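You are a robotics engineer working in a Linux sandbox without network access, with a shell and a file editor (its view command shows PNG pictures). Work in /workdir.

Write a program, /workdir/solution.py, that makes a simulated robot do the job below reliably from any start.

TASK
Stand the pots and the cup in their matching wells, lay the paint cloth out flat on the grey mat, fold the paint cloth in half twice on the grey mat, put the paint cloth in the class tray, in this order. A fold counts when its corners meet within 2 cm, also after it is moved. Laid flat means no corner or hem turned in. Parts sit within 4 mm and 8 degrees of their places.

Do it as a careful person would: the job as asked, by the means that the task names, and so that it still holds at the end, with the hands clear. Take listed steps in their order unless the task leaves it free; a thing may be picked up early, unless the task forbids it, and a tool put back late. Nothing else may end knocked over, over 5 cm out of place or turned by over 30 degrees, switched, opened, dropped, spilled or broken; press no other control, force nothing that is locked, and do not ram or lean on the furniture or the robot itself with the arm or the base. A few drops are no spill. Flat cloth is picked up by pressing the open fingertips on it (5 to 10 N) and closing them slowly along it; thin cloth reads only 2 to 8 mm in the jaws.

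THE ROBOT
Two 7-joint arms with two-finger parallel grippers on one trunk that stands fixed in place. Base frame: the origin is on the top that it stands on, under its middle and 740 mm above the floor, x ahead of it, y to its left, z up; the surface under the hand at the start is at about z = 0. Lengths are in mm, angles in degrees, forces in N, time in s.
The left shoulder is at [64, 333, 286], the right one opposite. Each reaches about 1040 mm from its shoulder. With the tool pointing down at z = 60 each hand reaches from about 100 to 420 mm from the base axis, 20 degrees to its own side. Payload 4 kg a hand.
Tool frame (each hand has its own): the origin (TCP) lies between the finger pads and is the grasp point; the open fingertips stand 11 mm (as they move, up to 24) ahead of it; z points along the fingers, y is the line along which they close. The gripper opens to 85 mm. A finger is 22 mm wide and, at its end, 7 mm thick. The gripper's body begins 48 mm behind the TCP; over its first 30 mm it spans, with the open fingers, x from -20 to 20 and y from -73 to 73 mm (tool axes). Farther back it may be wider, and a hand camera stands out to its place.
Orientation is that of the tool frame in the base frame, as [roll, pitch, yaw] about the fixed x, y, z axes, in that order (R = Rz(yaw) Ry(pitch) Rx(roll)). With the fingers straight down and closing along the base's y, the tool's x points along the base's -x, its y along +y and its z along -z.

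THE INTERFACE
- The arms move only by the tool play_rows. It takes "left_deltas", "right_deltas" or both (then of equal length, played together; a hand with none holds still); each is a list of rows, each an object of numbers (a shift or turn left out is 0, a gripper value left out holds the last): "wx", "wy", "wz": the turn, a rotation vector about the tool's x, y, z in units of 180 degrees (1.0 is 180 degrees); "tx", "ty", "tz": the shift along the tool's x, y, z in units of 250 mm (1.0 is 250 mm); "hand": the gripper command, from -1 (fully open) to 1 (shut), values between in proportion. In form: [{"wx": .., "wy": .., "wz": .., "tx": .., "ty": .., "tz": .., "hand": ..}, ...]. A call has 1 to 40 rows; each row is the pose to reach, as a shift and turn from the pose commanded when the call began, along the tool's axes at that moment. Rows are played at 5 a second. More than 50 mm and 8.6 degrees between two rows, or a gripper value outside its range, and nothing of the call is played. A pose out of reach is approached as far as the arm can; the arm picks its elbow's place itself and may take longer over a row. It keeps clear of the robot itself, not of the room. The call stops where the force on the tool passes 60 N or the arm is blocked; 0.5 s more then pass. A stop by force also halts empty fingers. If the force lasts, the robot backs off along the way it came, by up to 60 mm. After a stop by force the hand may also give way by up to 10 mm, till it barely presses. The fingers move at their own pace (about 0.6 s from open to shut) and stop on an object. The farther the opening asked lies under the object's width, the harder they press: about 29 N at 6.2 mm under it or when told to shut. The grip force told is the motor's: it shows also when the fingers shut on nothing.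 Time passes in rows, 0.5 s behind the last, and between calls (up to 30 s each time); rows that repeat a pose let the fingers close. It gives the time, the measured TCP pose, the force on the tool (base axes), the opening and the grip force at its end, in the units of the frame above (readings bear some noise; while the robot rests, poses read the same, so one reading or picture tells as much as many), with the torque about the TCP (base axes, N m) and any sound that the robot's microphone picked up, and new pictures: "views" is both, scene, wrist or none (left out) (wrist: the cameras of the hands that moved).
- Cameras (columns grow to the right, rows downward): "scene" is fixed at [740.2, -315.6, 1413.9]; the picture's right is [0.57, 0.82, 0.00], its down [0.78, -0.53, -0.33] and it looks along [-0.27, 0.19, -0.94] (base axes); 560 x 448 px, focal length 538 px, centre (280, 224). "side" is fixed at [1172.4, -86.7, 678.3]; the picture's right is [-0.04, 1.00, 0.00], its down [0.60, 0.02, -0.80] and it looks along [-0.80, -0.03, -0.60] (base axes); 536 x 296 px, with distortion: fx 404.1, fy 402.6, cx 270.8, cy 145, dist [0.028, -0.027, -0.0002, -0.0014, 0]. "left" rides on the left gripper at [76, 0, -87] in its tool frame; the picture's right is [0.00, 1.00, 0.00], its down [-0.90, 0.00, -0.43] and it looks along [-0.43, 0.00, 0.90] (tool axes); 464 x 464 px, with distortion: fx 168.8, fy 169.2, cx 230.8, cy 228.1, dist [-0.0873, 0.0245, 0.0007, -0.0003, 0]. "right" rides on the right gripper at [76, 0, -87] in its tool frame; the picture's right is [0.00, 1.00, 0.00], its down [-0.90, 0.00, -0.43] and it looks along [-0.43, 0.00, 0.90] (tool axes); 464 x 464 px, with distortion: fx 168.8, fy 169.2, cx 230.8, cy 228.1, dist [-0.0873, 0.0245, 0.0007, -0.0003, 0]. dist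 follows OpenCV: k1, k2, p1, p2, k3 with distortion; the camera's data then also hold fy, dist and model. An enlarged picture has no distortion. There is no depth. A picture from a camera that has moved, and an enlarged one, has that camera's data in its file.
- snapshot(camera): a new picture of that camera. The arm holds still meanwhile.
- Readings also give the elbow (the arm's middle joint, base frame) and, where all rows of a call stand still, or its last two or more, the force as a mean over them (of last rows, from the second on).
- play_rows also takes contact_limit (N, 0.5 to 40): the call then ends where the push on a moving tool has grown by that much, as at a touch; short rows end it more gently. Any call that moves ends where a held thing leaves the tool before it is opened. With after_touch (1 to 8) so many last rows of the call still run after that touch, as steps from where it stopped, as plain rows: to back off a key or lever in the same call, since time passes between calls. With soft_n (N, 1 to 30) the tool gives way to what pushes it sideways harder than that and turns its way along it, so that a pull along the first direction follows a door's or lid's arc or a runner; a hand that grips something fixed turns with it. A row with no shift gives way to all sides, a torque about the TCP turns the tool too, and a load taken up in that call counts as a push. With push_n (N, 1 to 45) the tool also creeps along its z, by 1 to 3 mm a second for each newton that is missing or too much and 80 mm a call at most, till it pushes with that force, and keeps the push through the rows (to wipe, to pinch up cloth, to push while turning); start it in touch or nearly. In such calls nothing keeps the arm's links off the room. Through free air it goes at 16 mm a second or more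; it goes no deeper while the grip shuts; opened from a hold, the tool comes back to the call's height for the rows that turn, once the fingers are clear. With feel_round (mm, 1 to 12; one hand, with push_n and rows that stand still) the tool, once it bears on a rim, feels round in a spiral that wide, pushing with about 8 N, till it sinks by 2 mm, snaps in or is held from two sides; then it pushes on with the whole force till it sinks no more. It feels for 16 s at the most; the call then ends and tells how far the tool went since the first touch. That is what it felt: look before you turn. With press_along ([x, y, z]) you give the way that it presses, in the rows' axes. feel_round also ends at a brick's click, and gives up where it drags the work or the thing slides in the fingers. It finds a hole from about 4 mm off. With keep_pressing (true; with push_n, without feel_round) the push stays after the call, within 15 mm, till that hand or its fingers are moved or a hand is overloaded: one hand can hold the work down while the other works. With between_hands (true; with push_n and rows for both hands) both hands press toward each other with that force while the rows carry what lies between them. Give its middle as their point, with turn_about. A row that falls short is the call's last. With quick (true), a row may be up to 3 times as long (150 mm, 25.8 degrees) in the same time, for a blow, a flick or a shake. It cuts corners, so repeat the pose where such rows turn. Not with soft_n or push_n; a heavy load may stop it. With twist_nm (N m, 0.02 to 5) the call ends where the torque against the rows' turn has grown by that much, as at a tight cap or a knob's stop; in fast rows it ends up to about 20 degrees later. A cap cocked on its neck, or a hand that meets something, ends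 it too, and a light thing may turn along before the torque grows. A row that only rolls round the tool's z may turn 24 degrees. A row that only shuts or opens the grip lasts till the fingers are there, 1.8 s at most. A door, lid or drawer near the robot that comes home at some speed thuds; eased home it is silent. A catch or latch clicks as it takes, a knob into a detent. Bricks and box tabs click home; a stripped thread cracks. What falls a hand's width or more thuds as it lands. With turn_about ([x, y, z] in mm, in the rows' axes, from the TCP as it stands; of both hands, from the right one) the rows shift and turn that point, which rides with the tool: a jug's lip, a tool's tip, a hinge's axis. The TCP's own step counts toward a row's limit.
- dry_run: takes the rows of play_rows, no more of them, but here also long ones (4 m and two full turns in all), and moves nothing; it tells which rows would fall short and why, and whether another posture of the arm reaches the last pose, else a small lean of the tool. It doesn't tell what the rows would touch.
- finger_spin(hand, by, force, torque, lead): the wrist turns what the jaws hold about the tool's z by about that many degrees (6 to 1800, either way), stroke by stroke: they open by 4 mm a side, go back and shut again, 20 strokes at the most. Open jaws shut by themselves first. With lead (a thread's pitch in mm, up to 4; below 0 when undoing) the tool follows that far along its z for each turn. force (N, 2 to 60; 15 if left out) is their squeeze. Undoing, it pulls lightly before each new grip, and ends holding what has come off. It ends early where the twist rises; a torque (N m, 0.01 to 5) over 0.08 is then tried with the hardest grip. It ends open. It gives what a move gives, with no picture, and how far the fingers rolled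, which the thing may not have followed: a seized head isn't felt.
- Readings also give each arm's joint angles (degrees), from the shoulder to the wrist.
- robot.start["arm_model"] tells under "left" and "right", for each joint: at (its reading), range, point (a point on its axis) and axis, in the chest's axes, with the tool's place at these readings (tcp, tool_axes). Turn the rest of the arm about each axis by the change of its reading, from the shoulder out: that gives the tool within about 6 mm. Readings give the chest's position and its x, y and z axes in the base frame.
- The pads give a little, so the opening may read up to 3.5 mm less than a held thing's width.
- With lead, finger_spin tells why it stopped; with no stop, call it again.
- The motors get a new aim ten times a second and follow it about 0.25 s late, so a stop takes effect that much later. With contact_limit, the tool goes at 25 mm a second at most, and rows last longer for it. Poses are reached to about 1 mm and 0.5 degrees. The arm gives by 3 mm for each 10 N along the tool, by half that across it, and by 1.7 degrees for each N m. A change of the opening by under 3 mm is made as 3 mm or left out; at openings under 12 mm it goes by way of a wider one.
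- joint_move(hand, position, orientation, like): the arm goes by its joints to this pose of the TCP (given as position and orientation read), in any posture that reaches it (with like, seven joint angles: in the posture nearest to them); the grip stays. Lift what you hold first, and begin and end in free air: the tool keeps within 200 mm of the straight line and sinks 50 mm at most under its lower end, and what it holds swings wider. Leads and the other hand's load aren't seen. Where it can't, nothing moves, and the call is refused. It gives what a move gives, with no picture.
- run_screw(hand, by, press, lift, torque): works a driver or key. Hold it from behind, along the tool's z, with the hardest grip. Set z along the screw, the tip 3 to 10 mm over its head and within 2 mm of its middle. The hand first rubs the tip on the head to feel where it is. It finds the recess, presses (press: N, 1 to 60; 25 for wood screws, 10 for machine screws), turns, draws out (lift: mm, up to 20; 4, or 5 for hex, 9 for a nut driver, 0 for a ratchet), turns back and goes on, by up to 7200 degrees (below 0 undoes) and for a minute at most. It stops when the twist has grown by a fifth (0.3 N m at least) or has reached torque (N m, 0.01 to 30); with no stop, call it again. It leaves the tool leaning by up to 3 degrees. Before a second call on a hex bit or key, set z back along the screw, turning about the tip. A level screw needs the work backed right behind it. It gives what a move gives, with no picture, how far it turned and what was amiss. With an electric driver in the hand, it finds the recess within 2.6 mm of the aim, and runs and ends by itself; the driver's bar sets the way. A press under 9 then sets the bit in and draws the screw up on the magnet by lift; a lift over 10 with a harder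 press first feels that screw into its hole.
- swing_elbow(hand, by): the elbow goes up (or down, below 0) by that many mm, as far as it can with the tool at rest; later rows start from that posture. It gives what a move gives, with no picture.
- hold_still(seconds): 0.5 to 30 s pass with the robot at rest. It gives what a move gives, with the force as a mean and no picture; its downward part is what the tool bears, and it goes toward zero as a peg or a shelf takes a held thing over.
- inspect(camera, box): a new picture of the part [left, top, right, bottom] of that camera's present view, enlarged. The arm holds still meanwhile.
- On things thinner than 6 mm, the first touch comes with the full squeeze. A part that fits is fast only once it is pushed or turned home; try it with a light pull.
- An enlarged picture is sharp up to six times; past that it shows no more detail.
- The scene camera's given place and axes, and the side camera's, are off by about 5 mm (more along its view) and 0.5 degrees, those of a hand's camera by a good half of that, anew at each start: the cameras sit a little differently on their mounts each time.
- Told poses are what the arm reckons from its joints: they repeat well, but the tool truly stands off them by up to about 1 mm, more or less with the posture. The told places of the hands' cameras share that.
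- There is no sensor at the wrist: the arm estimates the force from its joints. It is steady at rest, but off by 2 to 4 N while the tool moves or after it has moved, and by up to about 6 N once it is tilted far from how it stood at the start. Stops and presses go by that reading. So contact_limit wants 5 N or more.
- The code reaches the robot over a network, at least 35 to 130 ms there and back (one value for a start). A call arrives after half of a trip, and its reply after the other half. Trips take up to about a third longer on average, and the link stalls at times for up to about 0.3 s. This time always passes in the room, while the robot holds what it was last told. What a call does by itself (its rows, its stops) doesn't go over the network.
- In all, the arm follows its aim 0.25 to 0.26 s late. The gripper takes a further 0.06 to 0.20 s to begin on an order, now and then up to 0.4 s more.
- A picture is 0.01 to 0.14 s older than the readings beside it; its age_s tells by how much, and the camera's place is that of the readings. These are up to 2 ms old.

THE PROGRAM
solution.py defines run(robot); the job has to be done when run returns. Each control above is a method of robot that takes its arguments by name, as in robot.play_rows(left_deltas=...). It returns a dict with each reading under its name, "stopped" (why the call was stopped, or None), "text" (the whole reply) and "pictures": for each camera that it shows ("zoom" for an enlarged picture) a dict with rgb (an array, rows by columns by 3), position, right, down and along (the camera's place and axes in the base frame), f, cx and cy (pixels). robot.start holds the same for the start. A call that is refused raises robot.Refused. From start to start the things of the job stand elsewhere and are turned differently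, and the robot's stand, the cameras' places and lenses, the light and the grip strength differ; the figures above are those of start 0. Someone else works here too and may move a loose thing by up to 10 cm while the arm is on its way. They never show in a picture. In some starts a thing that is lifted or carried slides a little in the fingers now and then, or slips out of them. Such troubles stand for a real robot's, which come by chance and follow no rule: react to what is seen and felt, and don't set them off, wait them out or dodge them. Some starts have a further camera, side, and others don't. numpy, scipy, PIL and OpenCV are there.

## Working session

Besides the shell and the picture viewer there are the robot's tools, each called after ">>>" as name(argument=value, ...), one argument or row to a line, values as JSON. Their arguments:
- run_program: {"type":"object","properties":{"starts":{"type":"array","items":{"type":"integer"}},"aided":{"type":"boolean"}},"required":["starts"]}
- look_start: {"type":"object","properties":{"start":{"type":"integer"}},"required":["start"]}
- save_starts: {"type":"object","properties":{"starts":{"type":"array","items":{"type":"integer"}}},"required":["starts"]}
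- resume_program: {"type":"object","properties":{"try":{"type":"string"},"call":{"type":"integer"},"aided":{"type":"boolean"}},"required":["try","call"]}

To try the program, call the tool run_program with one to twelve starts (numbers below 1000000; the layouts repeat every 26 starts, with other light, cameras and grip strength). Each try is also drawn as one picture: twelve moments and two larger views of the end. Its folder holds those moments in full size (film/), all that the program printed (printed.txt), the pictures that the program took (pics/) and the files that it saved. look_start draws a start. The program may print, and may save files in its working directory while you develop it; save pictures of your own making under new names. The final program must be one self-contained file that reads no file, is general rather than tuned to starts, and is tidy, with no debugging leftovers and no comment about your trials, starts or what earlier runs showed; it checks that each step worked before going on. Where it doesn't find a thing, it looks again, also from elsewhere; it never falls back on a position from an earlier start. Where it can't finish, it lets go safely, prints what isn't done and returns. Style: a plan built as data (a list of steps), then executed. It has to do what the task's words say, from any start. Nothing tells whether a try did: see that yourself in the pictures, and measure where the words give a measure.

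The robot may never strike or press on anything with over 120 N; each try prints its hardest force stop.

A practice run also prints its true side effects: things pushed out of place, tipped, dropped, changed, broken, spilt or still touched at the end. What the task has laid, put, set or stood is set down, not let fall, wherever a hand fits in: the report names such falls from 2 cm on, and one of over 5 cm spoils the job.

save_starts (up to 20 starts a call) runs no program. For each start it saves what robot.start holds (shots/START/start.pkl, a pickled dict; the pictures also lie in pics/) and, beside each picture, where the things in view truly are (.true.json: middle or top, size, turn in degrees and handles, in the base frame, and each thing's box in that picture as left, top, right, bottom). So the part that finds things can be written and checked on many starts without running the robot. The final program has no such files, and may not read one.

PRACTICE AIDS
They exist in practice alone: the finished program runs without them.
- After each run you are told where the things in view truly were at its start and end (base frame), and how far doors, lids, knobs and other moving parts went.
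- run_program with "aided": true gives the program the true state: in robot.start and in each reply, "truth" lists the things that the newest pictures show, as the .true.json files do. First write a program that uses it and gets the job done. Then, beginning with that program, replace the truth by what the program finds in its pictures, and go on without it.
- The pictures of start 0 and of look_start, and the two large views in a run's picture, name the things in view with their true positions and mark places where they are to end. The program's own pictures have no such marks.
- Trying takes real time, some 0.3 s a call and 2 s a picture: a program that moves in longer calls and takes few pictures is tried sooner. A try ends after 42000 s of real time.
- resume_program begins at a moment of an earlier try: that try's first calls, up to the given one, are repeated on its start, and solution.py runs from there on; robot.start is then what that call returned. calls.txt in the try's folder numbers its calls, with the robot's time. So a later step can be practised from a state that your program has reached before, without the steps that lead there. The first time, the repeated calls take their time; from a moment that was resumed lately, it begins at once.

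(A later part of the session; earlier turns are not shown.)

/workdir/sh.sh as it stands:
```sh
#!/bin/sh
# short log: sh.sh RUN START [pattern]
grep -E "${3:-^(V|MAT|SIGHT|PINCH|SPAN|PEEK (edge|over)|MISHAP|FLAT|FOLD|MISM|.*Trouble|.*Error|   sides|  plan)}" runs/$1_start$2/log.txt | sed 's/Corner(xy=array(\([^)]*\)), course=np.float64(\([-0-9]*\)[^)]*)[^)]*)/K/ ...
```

```bash
cd /workdir; cat src/g_hands.py; cat src/f_sight.py
```

```text
TIP = tip_ahead(0)
Pinch = collections.namedtuple("Pinch", "xy across gap press", defaults=(50.0, 2.3))
Move = collections.namedtuple("Move", "cost pinches paths note", defaults=(None,))
Plan = collections.namedtuple("Plan", "cost poses ways move")


class Mishap(Exception):
    """Something that went wrong with the cloth and is put right by starting afresh."""


class NoWay(Mishap):
    """A move that the arms can't make."""


def tip_pose(point, yaw, lean):
    pose = Pose((0, 0, 0), yaw, lean)
    return pose.but(p=point - TIP * pose.axes[:, 2])


def tip_of(pose):
    return pose.p + TIP * pose.axes[:, 2]


def pressed(pose, gap, depth):
    """The pose with the fingertips, at this opening, that much lower than the shut ones were."""
    return pose.shifted((TIP - tip_ahead(gap)) * pose.axes[:, 2] - depth * UP)


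def easy(hand, pose):
    """Whether the arm reaches the pose with room to move on in any direction."""
    joints, spare = posture(hand, pose)
    return spare > 9 and joints[3] > 34


def eased(hand, point, yaw, apart=(0.0, 0.0)):
    """The pose with the fingertips at a point that leans as little as the arm's joints allow, or None.

    An upright upper arm lets the elbow wander, so that is worth some more lean."""
    outward, found = unit(point[:2] - SHOULDER[hand][:2]), None
    for lean in sorted(range(-72, 49, 6), key=abs):
        pose = tip_pose(point, yaw, apart + lean * outward)
        if found and abs(lean) > norm(found.lean - apart) + 20:
            break
        if easy(hand, pose):
            if posture(hand, pose)[0][1] > 5:
                return pose
            found = found or pose
    return found


def raised(hand, pose, height=110.0):
    """The pose with the fingertips lifted to at least this height."""
    tip = tip_of(pose)
    return pose if tip[2] > height else eased(hand, at(tip, height), pose.yaw, pose.lean) or pose.but(z=height + TIP)


def pinch_pose(hand, pinch, yaw, apart):
    """The pose in which both fingertips bear on the cloth alike, or None."""
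    least = apart @ along(yaw)
    for tilt in sorted(range(-48, 49, 6), key=lambda tilt: abs(tilt - least)):
        point = at(pinch.xy, 11 * abs(math.sin(math.radians(tilt))))
        pose = wound(hand, tip_pose(point, yaw, tilt * along(yaw)))
        if easy(hand, pose) and clearance(pose, pinch.gap, ROBOT_POSTS) > 10:
            return pose
    return None


def leans_apart(points):
    """How each of two hands that work close together leans away from the other."""
    if len(points) < 2:
        return {hand: np.zeros(2) for hand in points}
    between = (points["left"][:2] - points["right"][:2])
    lean = unit(between) * np.clip((230 - norm(between)) / 6, 0, 20)
    return {"left": lean, "right": -lean}


def follow(starts, paths):
    """Each hand's poses along its path of (fingertip point, turn since the start), or None."""
    ways = {hand: [] for hand in paths}
    for stage in zip(*paths.values()):
        aparts = leans_apart({hand: point for hand, (point, _) in zip(paths, stage)})
        for hand, (point, turn) in zip(paths, stage):
            ways[hand].append(eased(hand, point, starts[hand].yaw + turn, aparts[hand]))
            if ways[hand][-1] is None:
                return None
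    return ways


def drape(end, way, hang, lowest=4.0):
    """Fingertip points that lay hanging cloth down behind the hand. They begin flatly, to sweep its tail back."""
    heights = np.linspace(hang - 35, lowest, 4)
    backs = 1.05 * (heights - lowest)
    return [at(end - way * back, z) for back, z in [(backs[0] + 125, hang + 20), *zip(backs, heights)]]


def camera_over(hand, place, height):
    """A pose in which the hand's camera looks down on a place."""
    outward = unit(place - SHOULDER[hand][:2])
    tries = itertools.product((0, -10, 10, -20, 20, -30, -40), (180, 130, 230, 90, 270), (0, 70, -70, 140, -140, -220))
    for lean, turn, beyond in sorted(tries, key=lambda t: 3 * abs(t[0]) + 0.2 * abs(t[1] - 180) + abs(t[2])):
        pose = Pose((0, 0, 0), heading(outward) + turn, lean * outward)
        pose = pose.but(p=at(place + beyond * outward, height) - pose.axes @ CAMERA_ON_TOOL)
        if easy(hand, pose) and posture(hand, pose)[0][1] > 0:
            return pose
    raise Trouble("no hand can look at the cloth")


class ClothHands:
    """Pinches cloth with one hand or both, carries it and lets it go."""

    def __init__(self, rig):
        self.rig = rig
        self.held = set()

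    def tip(self, hand):
        return tip_of(self.rig.pose(hand))

    def approach(self, goals):
        """Ways through the air to these poses; a hand that is neither sent nor holding goes out of the way."""
        ways = {}
        for hand in set(HANDS) - self.held:
            here, goal = self.rig.pose(hand), goals.get(hand, PARK[hand])
            if hand in goals or norm(here.p - goal.p) > 30:
                lifted = raised(hand, here)
                ways[hand] = [lifted] + swing(hand, lifted, raised(hand, goal)) + [goal]
        count = max(map(len, ways.values()), default=0)
        return {hand: way[:-1] + way[-1:] * (count + 1 - len(way)) for hand, way in ways.items()}

    def go(self, ways, **options):
        """Moves along the ways; a stop, or cloth that has left the fingers, is a mishap."""
        stopped = ways and self.rig.move(ways, **options)
        lost = {hand for hand in self.held if self.rig.gap(hand) < 0.35}
        self.held -= lost
        if lost or stopped:
            raise Mishap(f"the cloth left the {lost.pop()} hand" if lost else stopped)

    def look(self, hand, place, radius):
        pose = camera_over(hand, place, 60 + 1.55 * radius)
        self.go(self.approach({hand: pose}), gap=FULL_GAP, rest=1, views="wrist")
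        view = self.rig.zoom(hand, place, radius)
        if not self.held:
            for arm in HANDS:
                self.rig.reset_elbow(arm, self.rig.pose(arm), 45)
        return view

    def plan(self, moves):
        """The easiest of these moves that the robot can play."""
        plans = []
        for move in sorted(moves, key=lambda move: move.cost):
            if len(plans) >= 6 and move.cost > sorted(plan.cost for plan in plans)[2]:
                break
            places = {hand: move.pinches[hand].xy if hand in move.pinches else self.tip(hand) for hand in move.paths}
            for sides in itertools.product((-90, 90), repeat=len(move.pinches)):
                poses = {hand: pinch_pose(hand, pinch, pinch.across + side, leans_apart(places)[hand])
                         for (hand, pinch), side in zip(move.pinches.items(), sides)}
                starts = {hand: poses.get(hand, self.rig.pose(hand)) for hand in move.paths}
                ways = None if None in poses.values() else follow(starts, move.paths)
                if ways:
                    strain = self.strain({hand: [starts[hand]] + ways[hand] for hand in ways})
                    plans.append(Plan(move.cost + strain, poses, ways, move))
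        for plan in sorted(plans, key=lambda plan: plan.cost)[:8]:
            log("  plan", len(plans), round(plan.cost), round(plan.move.cost), plan.move.note, {h: (round(p.yaw), p.lean.round().tolist()) for h, p in plan.poses.items()})  #D
            if plan.cost < 1000 and self.playable(plan):
                return plan
        raise NoWay("the hands found no way to take the cloth")

    def playable(self, plan):
        before = self.approach({hand: pose.shifted(45 * UP) for hand, pose in plan.poses.items()})
        counts = [max(map(len, part.values()), default=0) for part in (before, plan.ways)]
        whole = {}
        for hand in {*before, *plan.ways}:
            way = before.get(hand, [self.rig.pose(hand)] * counts[0]) or [self.rig.pose(hand)]
            way = way + [plan.poses.get(hand, way[-1])]
            whole[hand] = way + plan.ways.get(hand, way[-1:] * counts[1])
        count = min(map(len, whole.values()))
        return self.rig.reachable({hand: way[-count:] for hand, way in whole.items()})

    def strain(self, ways):
        """What speaks against these ways: leans, far turns of the wrists, and hands or arms in each other's way."""
        cost = 0.0
        for hand, way in ways.items():
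            cost += norm(way[0].lean) + np.mean([norm(pose.lean) for pose in way]) + norm(way[-1].lean)
            cost += 0.05 * abs(way[0].yaw - self.rig.pose(hand).yaw)
            cost += 0.3 * max(max(-pose.p[1] * np.sign(SHOULDER[hand][1]) + 0.3 * pose.p[2] for pose in way) - 300, 0)
            cost += 0.3 * max(max(abs(pose.yaw - azimuth(hand, pose) - 180) for pose in way) - 120, 0)
        if len(ways) == 2:
            pairs = list(zip(ways["left"], ways["right"]))
            cost += 0.5 * max(max(right.p[1] - left.p[1] + 40 for left, right in pairs), 0)
            room = min(room_between(*pair) for pair in pairs)
            cost += max(50 - room, 0) + 1000 * (room < 8)
        return cost

    def pinch(self, plan):
        """Presses the open fingertips on the cloth and closes them along it."""
        rig, pinches = self.rig, plan.move.pinches
        wide = max(pinch.gap for pinch in pinches.values())
        self.go(self.approach({hand: pose.shifted(45 * UP) for hand, pose in plan.poses.items()}), gap=wide)
        self.go({hand: pressed(pose, wide, -10) for hand, pose in plan.poses.items()}, speed=120, gap=wide)
        tracks = {}
        for hand, pose in plan.poses.items():
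            press = pinches[hand].press
            steps = [(wide, -5), (wide, -1), (wide, press)] + [(gap, press) for gap in np.linspace(wide, 13, 7)]
            tracks[hand] = [(pressed(pose, gap, depth), gap) for gap, depth in steps + [(0, press), (0, press - 1)]]
        self.held |= set(tracks)
        stopped = rig.play(tracks, pressing=True)
        log("PINCH", wide, {h: (rig.gap(h), round(rig.now[h + "_ft_force"][2])) for h in tracks})  #D
        if stopped:
            raise Mishap(stopped)
        self.go({})

    def carry(self, plan, first, last=None, **options):
        self.go({hand: way[first:last] for hand, way in plan.ways.items()}, **options)

    def stretch(self, limit):
        """Moves the hands apart till the cloth between them is taut; returns their distance."""
        between = self.tip("left") - self.tip("right")
        step = unit(between) * max(limit - norm(between), 2) / 2
        self.rig.move({hand: self.rig.pose(hand).shifted(sign * step) for hand, sign in zip(HANDS, (1, -1))},
                      speed=25, contact_limit=6)
        self.go({})
        return norm(self.tip("left") - self.tip("right"))

    def release(self, hands, forward=(0.0, 0.0), wide=45):
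        """Opens the fingers and tips the pleat over to the front."""
        self.held -= set(hands)
        steps = [(0, 0, 20), (0, 1, wide), (0, 2, wide), (8, 8, wide), (14, 25, wide), (14, 60, wide)]
        self.rig.play({hand: [(self.rig.pose(hand).shifted(at(np.multiply(forward, away), up)), gap)
                              for away, up, gap in steps] for hand in hands})

    def slide(self, places, shift):
        """Presses the shut fingertips on the cloth at these places and draws it along the table."""
        yaws = {hand: self.rig.pose(hand) for hand in places}
        paths = {hand: [(at(xy + share * shift, 0), 0) for share in (0, 0.5, 1)] for hand, xy in places.items()}
        ways = follow(yaws, paths)
        if not ways:
            raise Mishap("the hands found no way to draw the cloth")
        ways = {hand: [pose.shifted((np.abs(pose.axes[2, :2]) @ (11, 7) - 1.8) * UP) for pose in way]
                for hand, way in ways.items()}
        self.go(self.approach({hand: way[0].shifted(12 * UP) for hand, way in ways.items()}), gap=0)
        self.go({hand: way[0] for hand, way in ways.items()}, speed=25, pressing=True)
        self.go({hand: way[1:] for hand, way in ways.items()}, speed=70, rest=1, pressing=True)
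        self.go({hand: [way[-1].shifted(up * UP) for up in (10, 50)] for hand, way in ways.items()})


def room_between(left, right):
    """The least room between the two hands."""
    balls = hand_balls(50)
    centres = [pose.p + balls[:, :3] @ pose.axes.T for pose in (left, right)]
    return float((np.linalg.norm(centres[0][:, None] - centres[1], axis=2) - balls[:, 3:] - balls[:, 3]).min())

LONG, SHORT = 391.0, 272.0
STRIPES = (26.0, 41.5)


def spots(firsts, seconds):
    return np.array(list(itertools.product(firsts, seconds)), float)


class Corner(collections.namedtuple("Corner", "xy course side score tip")):
    """A corner of the cloth. Its long hem runs along course; its short hem goes off to the left (side 1) or right."""

    def place(self, on_long, on_short):
        return self.xy + on_long * along(self.course) + on_short * along(self.course + 90 * self.side)

    @property
    def sure(self):
        return self.score - 0.3 * (1 - self.tip)


class ClothSight:
    """What one picture shows of the cloth, on a level raster."""

    STRIPE_RUN = np.arange(4, 80, 8)
    LOOKS_OF_CORNER = (("plain", spots((4, 11, 18), STRIPE_RUN[2:])),
                       ("red", spots(STRIPES, STRIPE_RUN)),
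                       ("plain", spots((33.7, 50), STRIPE_RUN)),
                       ("bare", spots((-4, -9), np.arange(-4, 80, 8))),
                       ("bare", spots(np.arange(-4, 54, 8), (-4, -9))))
    TIP = np.array([(6.0, 6.0), (5.0, 10.0), (10.0, 5.0)])

    def __init__(self, view, centre, radius=330.0, height=1.0):
        self.grid = grid = Grid.around(centre, radius, 1.5)
        points = grid.points(height)
        self.seen = view.sample(view.clear, points) > 0.99
        r, g, b = np.log(view.sample(cv2.GaussianBlur(view.rgb, (0, 0), 0.5), points) + 6.0).transpose(2, 0, 1)
        tones = np.stack([r - g, b - g, g])
        printed = self.seen & (tones[0] > 0.52) & (np.abs(tones[1] + 0.16) < 0.16)
        from_print = ndimage.distance_transform_edt(~printed) * grid.step
        beside = self.seen & (from_print > 3) & (from_print < 9) & (np.abs(tones[0]) < 0.14) & (tones[1] < -0.02)
        beige = np.median(tones[:, beside], axis=1) if beside.sum() > 60 else (0.02, -0.12, np.percentile(g, 97))
        red, blue, light = tones - np.reshape(beige, (3, 1, 1))
        hue = np.maximum.reduce([blue / 0.18, (blue + 0.057 * red) / -0.24, red / -0.15, red / 0.16 * (from_print > 5)])
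        dark = ramp(light + 1.08 * np.maximum(red, 0) * (from_print <= 5), 0.0, -0.45)
        bare = ramp(0.65 * hue + 0.35 * dark, 0.3, 0.7)
        self.picture = view.sample(view.rgb, points)  #D
        self.maps = {"cloth": (1 - bare) * self.seen, "bare": bare * self.seen}
        self.maps["red"] = self.maps["cloth"] * ramp(red, 0.15, 0.5)
        self.maps["plain"] = self.maps["cloth"] - self.maps["red"]

    def values(self, kind, xy):
        cells = np.moveaxis(self.grid.cell(xy), -1, 0)
        return ndimage.map_coordinates(self.maps[kind], cells, order=1)

    def patch(self):
        """The raster cells of the one patch of cloth that bears the most print."""
        solid = ndimage.binary_opening(self.maps["cloth"] > 0.5, iterations=3)
        labels, count = ndimage.label(solid)
        weights = ndimage.sum(self.maps["red"] * ndimage.binary_dilation(self.maps["plain"] > 0.8, iterations=3) + 0.02,
                              labels, np.arange(1, count + 1))
        if count == 0 or weights.max() < 80:
            return np.zeros_like(solid)
        return ndimage.binary_fill_holes(labels == 1 + np.argmax(weights))

    @property
    def centre(self):
        return self.grid.place(np.argwhere(self.patch).mean(axis=0)) if self.patch.any() else None

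    @property
    def cut_off(self):
        """Whether the patch reaches to where the picture ends."""
        return bool((self.patch & ~ndimage.binary_erosion(self.seen, iterations=6)).any())

    def likeness(self, xy, course, side):
        """How well each part of a corner's pattern matches, for arrays of places and courses."""
        turn = np.radians(course)[..., None, None]
        ahead = np.concatenate([np.cos(turn), np.sin(turn)], -1)
        aside = side * np.concatenate([-np.sin(turn), np.cos(turn)], -1)
        return np.array([self.values(kind, xy[..., None, :] + at[:, :1] * ahead + at[:, 1:] * aside).mean(axis=-1)
                         for kind, at in self.LOOKS_OF_CORNER + (("plain", self.TIP),)])

    def corner_near(self, xy, course, side):
        def misfit(trial):
            parts = self.likeness(trial[:2], trial[2], side)
            edges = self.values("cloth", [Corner(trial[:2], trial[2], side, 0, 0).place(*at) for at in hems])
            return -parts[:5].sum() - 0.3 * parts[5] + 0.5 * np.abs(edges - 0.5).mean()

        hems = np.vstack([spots([0], range(24, 70, 9)), spots(range(24, 58, 6), [0])])
        first = np.array([*xy, course])
        best = optimize.minimize(misfit, first, method="Nelder-Mead", options={
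            "initial_simplex": first + np.vstack([np.zeros(3), 3 * np.eye(3)]), "xatol": 0.2, "fatol": 0.003}).x
        parts = self.likeness(best[:2], best[2], side)
        return Corner(best[:2], wrap(best[2]), side, float(parts[:5].prod() ** 0.5), float(parts[5]))

    def corners(self):
        """The corners that lie open with nothing around them, the clearest first."""
        share = self.grid.ring_mean(self.patch.astype(np.float32), 30)
        outside = ndimage.distance_transform_edt(~self.patch) * self.grid.step
        places = self.grid.place(2 * np.argwhere(((share > 0.1) & (share < 0.36) & (outside < 16))[::2, ::2]))
        courses = np.arange(0.0, 360.0, 6.0)
        found = []
        for side in (1, -1):
            scores = self.likeness(places[:, None], courses[None], side)[:5].prod(axis=0)
            while scores.size and scores.max() > 0.15:
                place, course = np.unravel_index(np.argmax(scores), scores.shape)
                found.append(self.corner_near(places[place], courses[course], side))
                scores[np.linalg.norm(places - places[place], axis=1) < 35] = 0
        return sorted((corner for corner in found if corner.sure > 0.55), key=lambda corner: -corner.sure)

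    def hems(self):
        """Pairs of open corners with a whole hem between them, and that hem's length."""
        for first, second in itertools.combinations(self.corners, 2):
            line = second.xy - first.xy
            for length, turn in ((LONG, 0), (SHORT, 90)):
                askew = max(abs(wrap(first.course + turn * first.side - heading(line))),
                            abs(wrap(second.course + turn * second.side - heading(-line))))
                if first.side != second.side and -45 < norm(line) - length < 12 and askew < 25:
                    yield first, second, length

    def flat_corners(self):
        """The four corners, in turn and beginning with a long hem, if the whole cloth lies flat; else None."""
        whole = [corner for corner in self.corners if corner.score > 0.6 and corner.tip > 0.6]
        for first in whole:
            wanted = [first.place(*at) for at in ((0, 0), (LONG, 0), (LONG, SHORT), (0, SHORT))]
            quad = np.array([min((corner.xy for corner in whole), key=lambda xy: norm(xy - p)) for p in wanted])
            sides = np.linalg.norm(quad - np.roll(quad, -1, axis=0), axis=1)
            log("   sides", (sides - [LONG, SHORT] * 2).round(1))  #D
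            if np.abs(sides - [LONG, SHORT] * 2).max() < 9:
                rim = quad + 14 * np.array([unit(quad.mean(axis=0) - xy) for xy in quad])
                cover = [self.values("cloth", np.linspace(a, b, 60)) for a, b in zip(rim, np.roll(rim, -1, axis=0))]
                if ndimage.uniform_filter1d(np.concatenate(cover), 6).min() > 0.5:
                    return quad
        return None

    def outline(self):
        """The corners, in turn, of the four straight lines that fit the patch's rim."""
        rims, _ = cv2.findContours(self.patch.astype(np.uint8), cv2.RETR_EXTERNAL, cv2.CHAIN_APPROX_NONE)
        rim = self.grid.place(max(rims, key=len)[:, 0, ::-1]).astype(np.float32)
        quad = cv2.boxPoints(cv2.minAreaRect(rim)).astype(float)
        for reach in (25, 8):
            lines = []
            for a, b in zip(quad, np.roll(quad, -1, axis=0)):
                way = unit(b - a)
                on, off = (rim - a) @ way, (rim - a) @ (-way[1], way[0])
                near = rim[(np.abs(off) < reach) & (on > 12) & (on < norm(b - a) - 12)]
                fit = cv2.fitLine(near, cv2.DIST_HUBER, 0, 0.01, 0.01).ravel() if len(near) > 20 else (*way, *a)
                lines.append(cross((fit[2], fit[3], 1), (fit[2] + fit[0], fit[3] + fit[1], 1)))
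            meets = np.array([cross(lines[k - 1], lines[k]) for k in range(4)], float)
            quad = meets[:, :2] / meets[:, 2:]
        return quad + [unit(xy - quad.mean(axis=0)) for xy in quad]


Mat = collections.namedtuple("Mat", "centre far edge")
MAT_SIZE = np.array([500.0, 540.0])


def find_mat(view):
    """The grey mat's middle, the x of its far side and that of the table's edge beyond it (or None)."""
    grid = Grid((0, -500), (950, 700), 3.0)
    seen = view.sample(view.clear, grid.points())
    red, blue, light = (view.sample(tone, grid.points()) for tone in view.tones)
    grey = ramp(blue, -0.08, -0.02) * ramp(np.abs(red + 0.04), 0.16, 0.10) * ramp(np.abs(light + 0.1), 0.6, 0.4)
    wood = ramp(red, 0.10, 0.16) * ramp(blue, -0.15, -0.25)
    size = (MAT_SIZE / grid.step).round().astype(int)
    score = cv2.blur(((grey - wood) * seen).astype(np.float32), tuple(size[::-1]), borderType=cv2.BORDER_CONSTANT)
    centre, share = grid.peak(score)
    if share < 0.3:
        return None
    far = centre[0] + MAT_SIZE[0] / 2
    beside = (np.abs(grid.y - centre[1]) < 220) & (seen > 0.99)
    profile = (blue * beside).sum(axis=1) / np.maximum(beside.sum(axis=1), 1)
    rise = np.convolve(profile, [0.25] * 4 + [0] + [-0.25] * 4, "same")
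    rise *= (np.abs(grid.x[:, 0] - far - 95) < 80) & (ndimage.minimum_filter1d(beside.sum(axis=1), 11) > 40)
    return Mat(centre, far, grid.x[np.argmax(rise), 0] if rise.max() > 0.06 else None)
```

```bash
cd /workdir; cat src/a_motion.py src/b_camera.py
```

```text
import collections
import copy
import functools
import itertools
import math

import cv2
import numpy as np
from scipy import ndimage, optimize
from scipy.spatial.transform import Rotation

HANDS = ("left", "right")
SHOULDER = {"left": np.array([60.0, 330.0, 286.0]), "right": np.array([60.0, -330.0, 286.0])}
UPPER_ARM, FOREARM, WRIST_TO_TCP = 421.0, 314.0, 309.5
FINGERS_DOWN = np.diag([-1.0, 1.0, -1.0])
FULL_GAP = 85.0
ROWS_PER_S = 5


def norm(v):
    return float(np.linalg.norm(v))


def unit(v):
    v = np.asarray(v, float)
    return v / max(norm(v), 1e-9)


def heading(v):
    return math.degrees(math.atan2(v[1], v[0]))


def along(degrees):
    return np.array([math.cos(math.radians(degrees)), math.sin(math.radians(degrees))])


def cross(a, b):
    return np.array([a[1] * b[2] - a[2] * b[1], a[2] * b[0] - a[0] * b[2], a[0] * b[1] - a[1] * b[0]])


def wrap(degrees):
    return (degrees + 180.0) % 360.0 - 180.0


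def at(xy, z):
    return np.array([xy[0], xy[1], z], float)


def tip_ahead(gap):
    """How far the fingertips stand ahead of the TCP at this opening."""
    return 24.3 - 57.2 * (1 - math.sqrt(1 - (gap / 114.3 - 0.09) ** 2))


class Pose:
    """A tool pose: the fingers point down, turned by yaw, then leant over.

    At yaw 0 the jaws close along y and the camera is on the -x side. Yaw is not wrapped, so
    that it also tells how the wrist is wound. lean is a level vector in degrees that points
    to where the wrist leans."""

    def __init__(self, p, yaw, lean=(0.0, 0.0)):
        self.p, self.yaw, self.lean = np.array(p, float), float(yaw), np.array(lean, float)

    def axes(self):
        tilt = cv2.Rodrigues(np.radians([-self.lean[1], self.lean[0], 0.0]))[0]
        return tilt @ cv2.Rodrigues(np.radians([0.0, 0.0, self.yaw]))[0] @ FINGERS_DOWN

    def but(self, p=None, z=None, yaw=None, lean=None):
        p = self.p if p is None else p
        return Pose(p if z is None else at(p, z), self.yaw if yaw is None else yaw,
                    self.lean if lean is None else lean)

    def shifted(self, by):
        return self.but(p=self.p + by)

    def toward(self, other, share):
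        return Pose(self.p + (other.p - self.p) * share, self.yaw + (other.yaw - self.yaw) * share,
                    self.lean + (other.lean - self.lean) * share)


def azimuth(hand, pose):
    return heading(pose.p - WRIST_TO_TCP * pose.axes[:, 2] - SHOULDER[hand])


def wound(hand, pose):
    """The same pose, with the winding of the yaw that the wrist's range allows."""
    base = azimuth(hand, pose)
    return pose.but(yaw=base + (pose.yaw - base) % 360.0)


def posture(hand, pose):
    """Joint angles with the elbow up, and the degrees to spare at the tightest joint."""
    axes = pose.axes
    tool = axes[:, 2]
    reach = pose.p - WRIST_TO_TCP * tool - SHOULDER[hand]
    span = norm(reach)
    cosine = (span ** 2 - UPPER_ARM ** 2 - FOREARM ** 2) / (2 * UPPER_ARM * FOREARM)
    if abs(cosine) >= 1:
        return None, -abs(span - 490.0) / 5
    elbow = math.acos(cosine)
    shoulder = math.acos(reach[2] / span) - math.atan2(FOREARM * math.sin(elbow), UPPER_ARM + FOREARM * cosine)
    out = unit(at(reach, 0))
    side = cross([0, 0, 1], out)
    fore = out * math.sin(shoulder + elbow) + at((0, 0), math.cos(shoulder + elbow))
    hinge = unit(cross(fore, tool))
    twist = math.degrees(math.atan2(cross(side, hinge) @ fore, side @ hinge))
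    bend = math.degrees(math.acos(np.clip(fore @ tool, -1, 1)))
    roll = math.degrees(math.atan2(cross(hinge, -axes[:, 1]) @ tool, -hinge @ axes[:, 1]))
    expected = heading(out) + 180.0 - pose.yaw
    roll = expected + wrap(roll - expected)
    sign = 1 if hand == "left" else -1
    joints = [-sign * heading(out), math.degrees(shoulder), 0.0, math.degrees(elbow), sign * twist, bend, sign * roll]
    spare = min(145 - joints[3], joints[3] - 12, 117 - bend, bend, 175 - abs(roll), 175 - abs(twist))
    return joints, spare


def swing(hand, start, end):
    """Poses from start to end that take the wrist round the arm's base, with the lean turning along."""
    def polar(pose):
        wrist = (pose.p - WRIST_TO_TCP * pose.axes[:, 2] - SHOULDER[hand])[:2]
        lean = [pose.lean @ along(pose.yaw), pose.lean @ along(pose.yaw + 90)]
        return np.array([norm(wrist), heading(wrist), pose.p[2], pose.yaw, *lean])

    a, b = polar(start), polar(end)
    count = 1 + int(max(abs(b[1] - a[1]) / 15, abs(b[3] - a[3]) / 40))
    poses = []
    for k in range(1, count + 1):
        radius, bearing, z, yaw, ahead, aside = a + (b - a) * k / count
        pose = Pose((0, 0, 0), yaw, ahead * along(yaw) + aside * along(yaw + 90))
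        wrist = SHOULDER[hand][:2] + radius * along(bearing)
        poses.append(pose.but(p=wrist + WRIST_TO_TCP * pose.axes[:2, 2], z=z))
    return poses


class Trouble(Exception):
    """A step that can't be done."""


class Rig:
    """Moves the two arms through poses in the base frame."""

    def __init__(self, robot):
        self.robot = robot
        self.now = robot.start
        self.aim = {}
        self.mount = {hand: np.zeros(6) for hand in HANDS}

    def call(self, name, **arguments):
        reply = getattr(self.robot, name)(**arguments)
        if "left_position" in reply:
            self.now = reply
        return reply

    def pose(self, hand):
        axes = Rotation.from_euler("xyz", self.now[hand + "_orientation"], degrees=True).as_matrix()
        up = -axes[:, 2]
        pose = Pose(self.now[hand + "_position"], 0.0, unit(up[:2]) * math.degrees(math.acos(min(up[2], 1.0))))
        yaw = heading((pose.axes @ FINGERS_DOWN).T @ -axes[:, 0])
        roll = self.now[hand + "_joint angles"][6] * (1 if hand == "left" else -1)
        expected = azimuth(hand, pose.but(yaw=yaw)) + 180.0 - roll
        return pose.but(yaw=expected + wrap(yaw - expected))

    def gap(self, hand):
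        return self.now[hand + "_finger_gap"]

    def origin(self, hand):
        """The commanded pose: the reading, unless the hand was left pressing on something."""
        return self.aim.get(hand) or self.pose(hand)

    def rows(self, hand, track):
        start = self.origin(hand)
        back = start.axes.T
        rows = []
        for pose, gap in track:
            shift = back @ (pose.p - start.p) / 250.0
            turn = Rotation.from_matrix(back @ pose.axes).as_rotvec() / math.pi
            row = dict(zip(("tx", "ty", "tz", "wx", "wy", "wz"), map(float, [*shift, *turn])))
            if gap is not None:
                row["hand"] = float(np.clip(1 - 2 * gap / FULL_GAP, -1, 1))
            rows.append(row)
        return rows

    def play(self, tracks, pressing=False, **options):
        """Plays a (pose, gap) for each row; returns why it was stopped, or None."""
        for first in range(0, len(next(iter(tracks.values()))), 40):
            parts = {hand: track[first:first + 40] for hand, track in tracks.items()}
            reply = self.call("play_rows", **{h + "_deltas": self.rows(h, t) for h, t in parts.items()}, **options)
            for hand, part in parts.items():
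                self.aim[hand] = part[-1][0] if pressing and not reply["stopped"] else None
            trace(self, tracks)  #D
            if reply["stopped"]:
                return reply["stopped"]
        return None

    def tracks(self, ways, speed, gap=None, turn_rate=40.0):
        """Rows through each hand's list of poses, with the hands in step."""
        here = {hand: self.origin(hand) for hand in ways}
        tracks = {hand: [] for hand in ways}
        for stage in zip(*ways.values()):
            goal = dict(zip(ways, stage))
            seconds = max(max(norm(goal[h].p - here[h].p) / speed,
                              math.hypot(goal[h].yaw - here[h].yaw, norm(goal[h].lean - here[h].lean)) / turn_rate)
                          for h in ways)
            count = max(1, math.ceil(seconds * ROWS_PER_S))
            for hand in ways:
                tracks[hand] += [(here[hand].toward(goal[hand], (k + 1) / count), gap) for k in range(count)]
            here = goal
        return tracks

    def move(self, ways, speed=220.0, gap=None, rest=0, **options):
        ways = {hand: way if isinstance(way, list) else [way] for hand, way in ways.items()}
        tracks = self.tracks(ways, speed, gap)
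        return self.play({hand: track + track[-1:] * rest for hand, track in tracks.items()}, **options)

    def jump(self, hand, pose, like=None):
        """Goes by the joints to a pose, with the elbow up."""
        self.call("joint_move", hand=hand, position=[float(v) for v in pose.p],
                  orientation=[float(v) for v in Rotation.from_matrix(pose.axes).as_euler("xyz", degrees=True)],
                  like=[float(v) for v in (like or posture(hand, pose)[0])])
        self.aim[hand] = None

    def reset_elbow(self, hand, pose, limit=22):
        """If the elbow has wandered to the side, goes to a pose in free air with it up again."""
        if abs(self.now[hand + "_joint angles"][2]) < limit:
            return False
        here = self.pose(hand)
        self.move({hand: here.but(z=max(here.p[2], 220))})
        try:
            self.jump(hand, pose)
        except self.robot.Refused as why:
            log("   jump refused", why)  #D
            return False
        trace(self, [hand], "elbow")  #D
        return True

    def reachable(self, ways):
        """Whether the robot itself finds every pose of these ways in reach and clear of its body."""
        rows = {hand + "_deltas": self.rows(hand, [(pose, None) for pose in way]) for hand, way in ways.items()}
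        try:
            text = self.call("dry_run", **rows)["text"]
            log("   dry:", text[:150])  #D
            return "fall short" not in text
        except self.robot.Refused as why:
            log("   dry refused", why)  #D
            return False

    def view(self, camera):
        """The camera's picture from the last call, or else a new one."""
        picture = (self.now.get("pictures") or {}).get(camera)
        return self.as_view(camera, picture or self.call("snapshot", camera=camera)["pictures"][camera])

    def as_view(self, camera, picture):
        return View(picture, self.gap(camera)).remounted(self.mount[camera]) if camera in HANDS else View(picture)

    def zoom(self, camera, centre, radius):
        """An enlarged picture of a circle on the table."""
        view = self.view(camera)
        pixels = view.pixels([at(centre + radius * along(turn), 0) for turn in range(0, 360, 30)])
        size = view.rgb.shape[1::-1]
        box = np.clip([pixels.min(axis=0), pixels.max(axis=0)], 0, size).round().astype(int).ravel().tolist()
        return self.as_view(camera, self.call("inspect", camera=camera, box=box)["pictures"]["zoom"])


WOOD = np.array([166.0, 136.0, 97.0])


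def ramp(value, zero, one):
    return np.clip((value - zero) / (one - zero), 0.0, 1.0)


class View:
    """One picture with its camera."""

    def __init__(self, picture, gap=None):
        self.rgb = np.asarray(picture["rgb"]).astype(np.float32)
        self.position = np.array(picture["position"], float)
        self.axes = np.array([picture["right"], picture["down"], picture["along"]], float)
        self.focal = np.array([picture["f"], picture.get("fy") or picture["f"]], float)
        self.centre = np.array([picture["cx"], picture["cy"]], float)
        self.dist = np.array(picture["dist"] if picture.get("dist") is not None else np.zeros(5), float)
        self.clear = np.ones(self.rgb.shape[:2], np.float32)
        if gap is not None:
            self.clear[self.fingers(gap)] = 0

    def fingers(self, gap):
        """The part of a hand camera's picture that its own gripper covers at this opening."""
        rows, columns = np.indices(self.rgb.shape[:2])
        across = np.abs(columns - self.centre[0]) / self.focal[0]
        pad = gap / 252.0
        edge = np.interp(across, (pad - 0.03, pad - 0.02, pad + 0.11, pad + 0.25, pad + 0.5, 1.4),
                         (0.6, 0.08, 0.08, 0.31, 0.35, 0.85))
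        return (rows - self.centre[1]) / self.focal[1] > edge

    def remounted(self, error):
        """This view with the camera shifted (mm) and turned (degrees) along its own axes."""
        view = copy.copy(self)
        view.position = self.position + error[:3] @ self.axes
        view.axes = Rotation.from_rotvec(error[3:], degrees=True).as_matrix().T @ self.axes
        return view

    def pixels(self, points):
        """Where points of the base frame show; far outside for points behind the camera."""
        local = (np.asarray(points, float) - self.position) @ self.axes.T
        depth = np.maximum(local[..., 2], 1e-3)
        x, y = local[..., 0] / depth, local[..., 1] / depth
        r2 = np.minimum(x * x + y * y, 9.0)
        k1, k2, p1, p2, k3 = self.dist
        radial = 1 + r2 * (k1 + r2 * (k2 + r2 * k3))
        bent = np.stack([x * radial + 2 * p1 * x * y + p2 * (r2 + 2 * x * x),
                         y * radial + p1 * (r2 + 2 * y * y) + 2 * p2 * x * y], -1)
        return np.clip(bent * self.focal + self.centre - 0.5, -5000, 5000)

    def sample(self, image, points):
        """The image's values at a two-dimensional array of points, 0 where they don't show."""
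        pixels = self.pixels(points).astype(np.float32)
        return cv2.remap(image, pixels[..., 0], pixels[..., 1], cv2.INTER_LINEAR, borderValue=0)

    def shade(self):
        return np.log(self.rgb + 20.0)

    def tones(self):
        """Logarithms of red and of blue over green, and of the brightness, balanced on the wood."""
        rgb = cv2.GaussianBlur(self.rgb, (0, 0), 0.6) + 6.0
        table = Grid((0, -500), (620, 300), 8.0).points()
        seen = self.sample(rgb, table)[self.sample(self.clear, table) > 0.99]
        red, blue = seen[:, 0] / seen[:, 1], seen[:, 2] / seen[:, 1]
        wood = seen[(red > 1.08) & (red < 1.45) & (blue > 0.55) & (blue < 0.83)]
        if len(wood) > 100:
            rgb = rgb * ((WOOD + 6.0) / np.median(wood, axis=0)).astype(np.float32)
        r, g, b = np.log(rgb).transpose(2, 0, 1)
        return r - g, b - g, g - np.float32(math.log(WOOD[1] + 6.0))

    def paints(self):
        """For each paint, how much each pixel looks like it."""
        red, blue, light = self.tones
        level = np.clip(128 + 80 * light * self.clear, 0, 255).astype(np.uint8)
        light = light - np.clip((cv2.medianBlur(level, 121) - np.float32(128)) / 80, -0.6, 0.3)
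        plain = ramp(np.abs(red), 0.17, 0.10) * ramp(blue, -0.24, -0.15) * ramp(blue, 0.30, 0.20)
        dull = ramp(red, -0.17, -0.10) * ramp(red, 0.40, 0.30) * ramp(blue, -0.48, -0.38) * ramp(blue, 0.30, 0.20)
        return {"white": plain * ramp(blue, -0.13, -0.07) * ramp(light, 0.12, 0.32),
                "black": np.maximum(plain * ramp(light, -0.15, -0.30), dull * ramp(light, -0.55, -0.80)),
                "yellow": ramp(red, 0.26, 0.16) * ramp(red, -0.20, -0.12) * ramp(blue + red, -0.30, -0.44),
                "red": ramp(red, 0.48, 0.70),
                "blue": ramp(blue, 0.22, 0.42),
                "green": ramp(red, -0.12, -0.25) * ramp(blue, -0.02, -0.12),
                "teal": ramp(red, -0.35, -0.55) * ramp(blue, -0.15, -0.08) * ramp(blue, 0.35, 0.25),
                "beige": (ramp(red, 0.15, 0.10) * ramp(red, -0.06, -0.02) * ramp(blue, -0.06, -0.10)
                          * ramp(blue, -0.45, -0.38))}


class Grid:
    """A level raster in the base frame: rows run along x, columns along y."""

    def __init__(self, low, high, step):
        self.low, self.step = np.array(low, float), step
        self.x, self.y = np.meshgrid(np.arange(low[0], high[0], step), np.arange(low[1], high[1], step), indexing="ij")

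    @classmethod
    def around(cls, centre, radius, step):
        return cls(np.asarray(centre)[:2] - radius, np.asarray(centre)[:2] + radius, step)

    def points(self, z=0.0):
        return np.stack([self.x, self.y, np.full(self.x.shape, float(z))], -1)

    def place(self, cells):
        return self.low + np.asarray(cells, float) * self.step

    def cell(self, xy):
        return (np.asarray(xy, float)[..., :2] - self.low) / self.step

    def peak(self, score):
        cell = np.unravel_index(np.argmax(score), score.shape)
        return self.place(cell), float(score[cell])

    def ring_mean(self, image, outer, inner=-1.0):
        reach = int(outer / self.step)
        distance = np.hypot(*np.mgrid[-reach:reach + 1, -reach:reach + 1]) * self.step
        kernel = ((distance <= outer) & (distance > inner)).astype(np.float32)
        return cv2.filter2D(image, -1, kernel / kernel.sum(), borderType=cv2.BORDER_CONSTANT)
```

```bash
cd /workdir; for s in 2 5 9 13; do echo == $s; W=230 ./sh.sh 020 $s '^(V|SIGHT|PINCH|SPAN|PEEK|MISHAP|FLAT|FOLD|MISM|.*Trouble|.*Error|   sides)'; done
```

```text
== 2
V {'over': 12,'rounds': 4,'gap1': 52,'press1': 2.3,'gap2': 44,'press2': 3.2,'insets2': (16,14)} [410.0,220.0,0.0]
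SIGHT 1 right 37.2 ('[[240,-328,1],[128,-376,2],[305,-412,1],[307,-189,1]]',0.29) []
PINCH 50.0 {'left': (4.4,4)}
MISHAP no corner of the cloth lay open
SIGHT 2 right 80.8 ('[[333,223,1],[498,95,3],[453,308,1],[422,446,1]]',0.45) [(1,3,-1,0.87,1.0)]
   sides [-391. -272. -391. -272.]
PINCH 50.0 {'left': (2.4,5)}
SIGHT 3 right 108.7 ('[[403,121,1],[482,324,104],[441,245,1],[344,-73,19]]',0.39) []
MISHAP the hands found no way to take the cloth
SIGHT 4 right 118.2 ('[[418,180,1],[530,424,1],[451,301,1],[394,-6,2]]',0.54) [(3,5,-1,0.95,1.0),(1,13,-1,0.83,1.0),(3,107,1,0.89,0.0)]
   sides [  69.4 -272.    69.4 -272. ]
   sides [  69.4 -272.    69.4 -272. ]
PINCH 50.0 {'left': (4.0,5)}
SIGHT 5 right 151.6 ('[[428,251,1],[430,-80,3],[479,-19,1],[433,314,101]]',0.35) [(1,5,-1,0.88,1.0),(2,76,1,0.95,0.3)]
PINCH 50.0 {'right': (4.4,4)}
SPAN diagonal 405
PEEK hang None ('[[621,282,118],[644,-22,265],[677,20,183],[645,388,276]]',0.25)
SIGHT 6 right 179.1 ('[[521,288,1],[329,-1,1],[475,24,4],[363,392,2]]',0.51) [(0,3,-1,0.99,1.0),(2,3,1,0.98,1.0)]
PINCH 50.0 {'right': (5.2,6)}
SPAN long 366
PEEK hang None ('[[415,359,72],[408,-12,101],[433,-20,279],[428,368,278]]',0.11)
PEEK edge None ('[[491,362,1],[529,-14,24],[728,-14,-5],[720,364,-6]]',0.81)
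PEEK over None ('[[493,362,1],[526,-15,24],[712,-15,-73],[704,367,-65]]',0.76)
SIGHT 7 right 217.3 ('[[337,360,1],[370,-14,24],[628,-20,1],[613,373,3]]',0.99) [(0,3,1,1.0,1.0),(3,1,-1,0.99,1.0),(2,3,1,0.99,1.0),(1,19,-1,0.93,0.6)]
   sides [-1.9 -2.4  5.1  2.3]
FLAT 217.3 0.99 [375. 258. 393. 276.]
PINCH 52 {'right': (3.6,4),'left': (3.2,6)}
PEEK foldhang None ('[[332,-20,10],[344,-46,28],[605,-23,11],[602,-21,11]]',0.07)
PEEK foldlaid None ('[[330,74,1],[345,83,26],[605,68,2],[606,71,1]]',0.49)
SIGHT 8 right 249.9 ('[[330,73,1],[346,81,26],[605,67,2],[606,70,1]]',0.52) [(2,4,1,1.0,1.0),(0,3,-1,0.97,1.0)]
FOLD1 sides [282.6 197.5 274.9 199.8]
MISMATCH1 18 3
PINCH 44 {'left': (6.0,8),'right': (7.2,7)}
PEEK foldhang None ('[[574,72,7],[549,82,24],[589,69,11],[586,73,7]]',0.07)
PEEK foldlaid None ('[[500,72,1],[465,84,1],[501,70,8],[502,72,2]]',0.25)
SIGHT 9 right 282.3 ('[[509,74,1],[474,86,1],[510,73,6],[511,75,2]]',0.26) [(2,5,1,0.99,1.0),(1,105,-1,0.95,1.0)]
MISMATCH2 39 [[363. 261.]
== 5
V {'over': 30,'rounds': 4,'gap1': 46,'press1': 2.3,'gap2': 50,'press2': 4.5,'insets2': (16,14)} [410.0,170.0,0.0]
SIGHT 1 right 32.9 ('[[257,-385,1],[166,-437,1],[328,-409,1],[273,-213,2]]',0.29) [(3,3,-1,0.79,1.0),(1,19,-1,0.76,1.0)]
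   sides [-125.4 -272.  -391.    -6.4]
   sides [-125.4 -272.  -125.4 -272. ]
PINCH 50.0 {'left': (2.4,5)}
SIGHT 2 right 60.2 ('[[459,199,9],[401,-107,13],[436,32,1],[431,271,102]]',0.31) [(1,11,-1,0.78,0.9)]
PINCH 50.0 {'right': (2.8,5)}
SPAN diagonal 427
PEEK hang None ('[[611,233,113],[645,-103,277],[673,28,108],[639,356,278]]',0.25)
SIGHT 3 right 90.1 ('[[519,239,1],[341,-96,2],[542,22,12],[359,359,1]]',0.57) [(2,6,1,1.0,1.0),(0,1,-1,0.97,1.0)]
PINCH 50.0 {'right': (2.4,4)}
SPAN long 375
PEEK hang None ('[[431,309,73],[435,-79,88],[453,-69,269],[443,329,278]]',0.1)
PEEK edge None ('[[505,313,5],[524,-83,4],[755,-63,-9],[736,324,-5]]',0.84)
PEEK over None ('[[511,312,5],[530,-84,4],[725,-58,-98],[694,321,-85]]',0.71)
SIGHT 4 right 125.3 ('[[339,309,5],[358,-84,4],[633,-67,10],[616,325,1]]',1.0) [(1,1,-1,1.0,1.0),(3,1,-1,0.99,1.0),(0,1,1,0.99,1.0),(2,5,1,0.98,1.0)]
   sides [2.8 4.8 6.9 4. ]
FLAT 125.3 1.0 [393. 276. 392. 277.]
PINCH 46 {'right': (2.4,7),'left': (2.4,4)}
PEEK foldhang None ('[[336,-50,11],[335,-67,11],[609,-81,15],[610,-68,10]]',0.06)
PEEK foldlaid None ('[[334,25,1],[334,20,6],[610,23,12],[612,25,1]]',0.49)
SIGHT 5 right 153.3 ('[[334,25,1],[334,20,6],[609,22,12],[611,24,1]]',0.52) [(2,6,1,1.0,1.0),(1,1,-1,0.98,1.0)]
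FOLD1 sides [281.5 200.5 275.8 199.4]
MISMATCH1 5 3
PINCH 50 {'left': (5.2,10),'right': (6.8,8)}
PEEK foldhang None ('[[581,24,9],[561,19,16],[594,25,13],[582,23,8]]',0.07)
PEEK foldlaid None ('[[498,25,3],[485,18,1],[498,24,15],[501,24,5]]',0.25)
SIGHT 6 right 184.5 ('[[497,21,3],[484,15,1],[497,19,15],[501,20,5]]',0.27) [(3,4,1,0.99,1.0),(1,127,-1,0.98,1.0)]
MISMATCH2 18 [[356.  18.]
== 9
V {'over': 30,'rounds': 4,'gap1': 52,'press1': 2.3,'gap2': 50,'press2': 4.5,'insets2': (16,14)} [410.0,170.0,0.0]
SIGHT 1 right 33.0 ('[[279,-360,1],[191,-430,1],[328,-426,13],[289,-217,1]]',0.27) []
PINCH 50.0 {'left': (4.1,5)}
MISHAP no corner of the cloth lay open
SIGHT 2 right 69.6 ('[[338,211,1],[392,104,1],[599,194,12],[519,395,1]]',0.42) [(2,5,1,0.83,1.0),(1,24,-1,0.99,0.0)]
   sides [-391. -272. -391. -272.]
PINCH 50.0 {'left': (3.1,3),'right': (2.7,6)}
SPAN short 261
PEEK hang None ('[[305,-11,82],[307,-6,389],[325,262,388],[322,255,92]]',0.06)
PEEK edge None ('[[399,-15,1],[722,-3,-10],[741,261,-16],[404,257,1]]',0.86)
PEEK over None ('[[404,-14,1],[705,-5,-87],[721,256,-94],[410,257,1]]',0.79)
SIGHT 3 right 115.1 ('[[237,-14,1],[631,-13,1],[631,259,5],[243,258,1]]',1.0) [(2,4,1,1.0,1.0),(1,5,-1,1.0,1.0),(0,2,1,1.0,1.0),(3,6,-1,0.97,1.0)]
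   sides [5.  3.2 5.6 4.8]
FLAT 115.1 1.0 [394. 272. 388. 272.]
PINCH 52 {'left': (2.4,5),'right': (2.7,7)}
PEEK foldhang None ('[[333,-52,11],[339,-56,18],[605,-86,14],[602,-82,20]]',0.09)
PEEK foldlaid None ('[[332,24,1],[335,22,1],[607,25,12],[608,28,6]]',0.5)
SIGHT 4 right 152.4 ('[[332,24,1],[335,22,1],[607,24,12],[608,28,6]]',0.51) [(2,6,1,1.0,1.0),(1,5,-1,0.98,1.0)]
FOLD1 sides [279.5 200.  280.2 197.3]
MISMATCH1 4 4
PINCH 50 {'left': (4.1,10),'right': (6.5,8)}
PEEK foldhang None ('[[574,24,8],[573,26,20],[587,23,13],[586,27,11]]',0.07)
PEEK foldlaid None ('[[491,21,4],[457,27,9],[495,21,14],[494,24,10]]',0.24)
SIGHT 5 right 183.1 ('[[492,19,2],[459,25,9],[497,19,12],[496,21,8]]',0.26) [(2,6,1,1.0,1.0),(1,100,-1,0.98,1.0)]
MISMATCH2 38 [[359.  19.]
== 13
V {'over': 30,'rounds': 4,'gap1': 46,'press1': 2.3,'gap2': 50,'press2': 4.5,'insets2': (16,14)} [410.0,170.0,0.0]
SIGHT 1 right 29.4 ('[[287,-344,1],[193,-434,4],[363,-382,1],[282,-192,1]]',0.28) []
PINCH 50.0 {'left': (2.7,5)}
MISHAP no corner of the cloth lay open
SIGHT 2 right 66.1 ('[[414,252,1],[401,-12,3],[379,69,6],[512,362,1]]',0.5) [(1,5,-1,0.82,1.0),(3,37,-1,0.68,1.0)]
   sides [  36.4 -272.    36.4 -272. ]
   sides [-391.   155.4 -391.   155.4]
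PINCH 50.0 {'left': (2.7,7)}
SIGHT 3 right 99.6 ('[[449,-18,1],[439,265,103],[408,187,1],[444,-107,1]]',0.47) [(3,33,-1,0.95,1.0),(3,109,1,0.93,0.3)]
PINCH 50.0 {'right': (2.4,8)}
SPAN diagonal 423
PEEK hang None ('[[636,-14,164],[646,346,278],[602,234,130],[630,-55,270]]',0.25)
SIGHT 4 right 126.3 ('[[451,-26,1],[359,347,1],[495,252,4],[318,-30,3]]',0.49) [(0,2,1,1.0,1.0),(2,2,-1,0.98,1.0),(3,24,-1,0.74,1.0)]
PINCH 50.0 {'right': (2.7,8)}
SPAN long 377
PEEK hang None ('[[447,-75,264],[445,321,278],[431,311,74],[460,-55,103]]',0.1)
PEEK edge None ('[[742,-74,-21],[733,316,-6],[505,310,1],[539,-64,1]]',0.83)
PEEK over None ('[[711,-63,-101],[701,315,-84],[510,309,1],[546,-66,1]]',0.7)
SIGHT 5 right 165.9 ('[[632,-72,1],[616,319,6],[340,308,1],[375,-65,1]]',1.0) [(1,1,-1,1.0,1.0),(2,1,1,1.0,1.0),(0,3,1,0.98,1.0),(3,28,-1,1.0,0.0)]
   sides [   3.3 -272.    90.4    4. ]
   sides [  90.4 -272.     3.3    4. ]
   sides [   3.3    4.    90.4 -272. ]
PINCH 50.0 {'left': (3.5,8),'right': (2.7,5)}
SPAN long 378
PEEK hang None ('[[441,-68,267],[447,326,274],[431,305,69],[455,-60,106]]',0.08)
PEEK edge None ('[[739,-70,-18],[735,320,-13],[504,309,1],[540,-67,1]]',0.83)
PEEK over None ('[[716,-65,-100],[698,315,-84],[509,307,1],[547,-69,1]]',0.72)
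SIGHT 6 right 205.1 ('[[633,-72,1],[614,319,5],[337,306,1],[375,-69,1]]',1.0) [(2,2,1,1.0,1.0),(1,1,-1,1.0,1.0),(0,3,1,1.0,1.0),(3,27,-1,0.98,0.0)]
   sides [  90.8 -272.     4.     4.4]
   sides [   4.  -272.    90.8    4.4]
   sides [   4.     4.4   90.8 -272. ]
PINCH 50.0 {'left': (2.7,13),'right': (2.7,4)}
SPAN long 370
PEEK hang None ('[[444,-67,264],[449,318,269],[434,326,88],[468,-45,107]]',0.09)
PEEK edge None ('[[737,-67,-20],[741,313,-15],[522,325,1],[540,-53,1]]',0.79)
PEEK over None ('[[718,-67,-101],[715,320,-103],[532,324,1],[549,-53,1]]',0.69)
    raise Trouble("the cloth wouldn't lie flat")
<run_path>.Trouble: the cloth wouldn't lie flat
```

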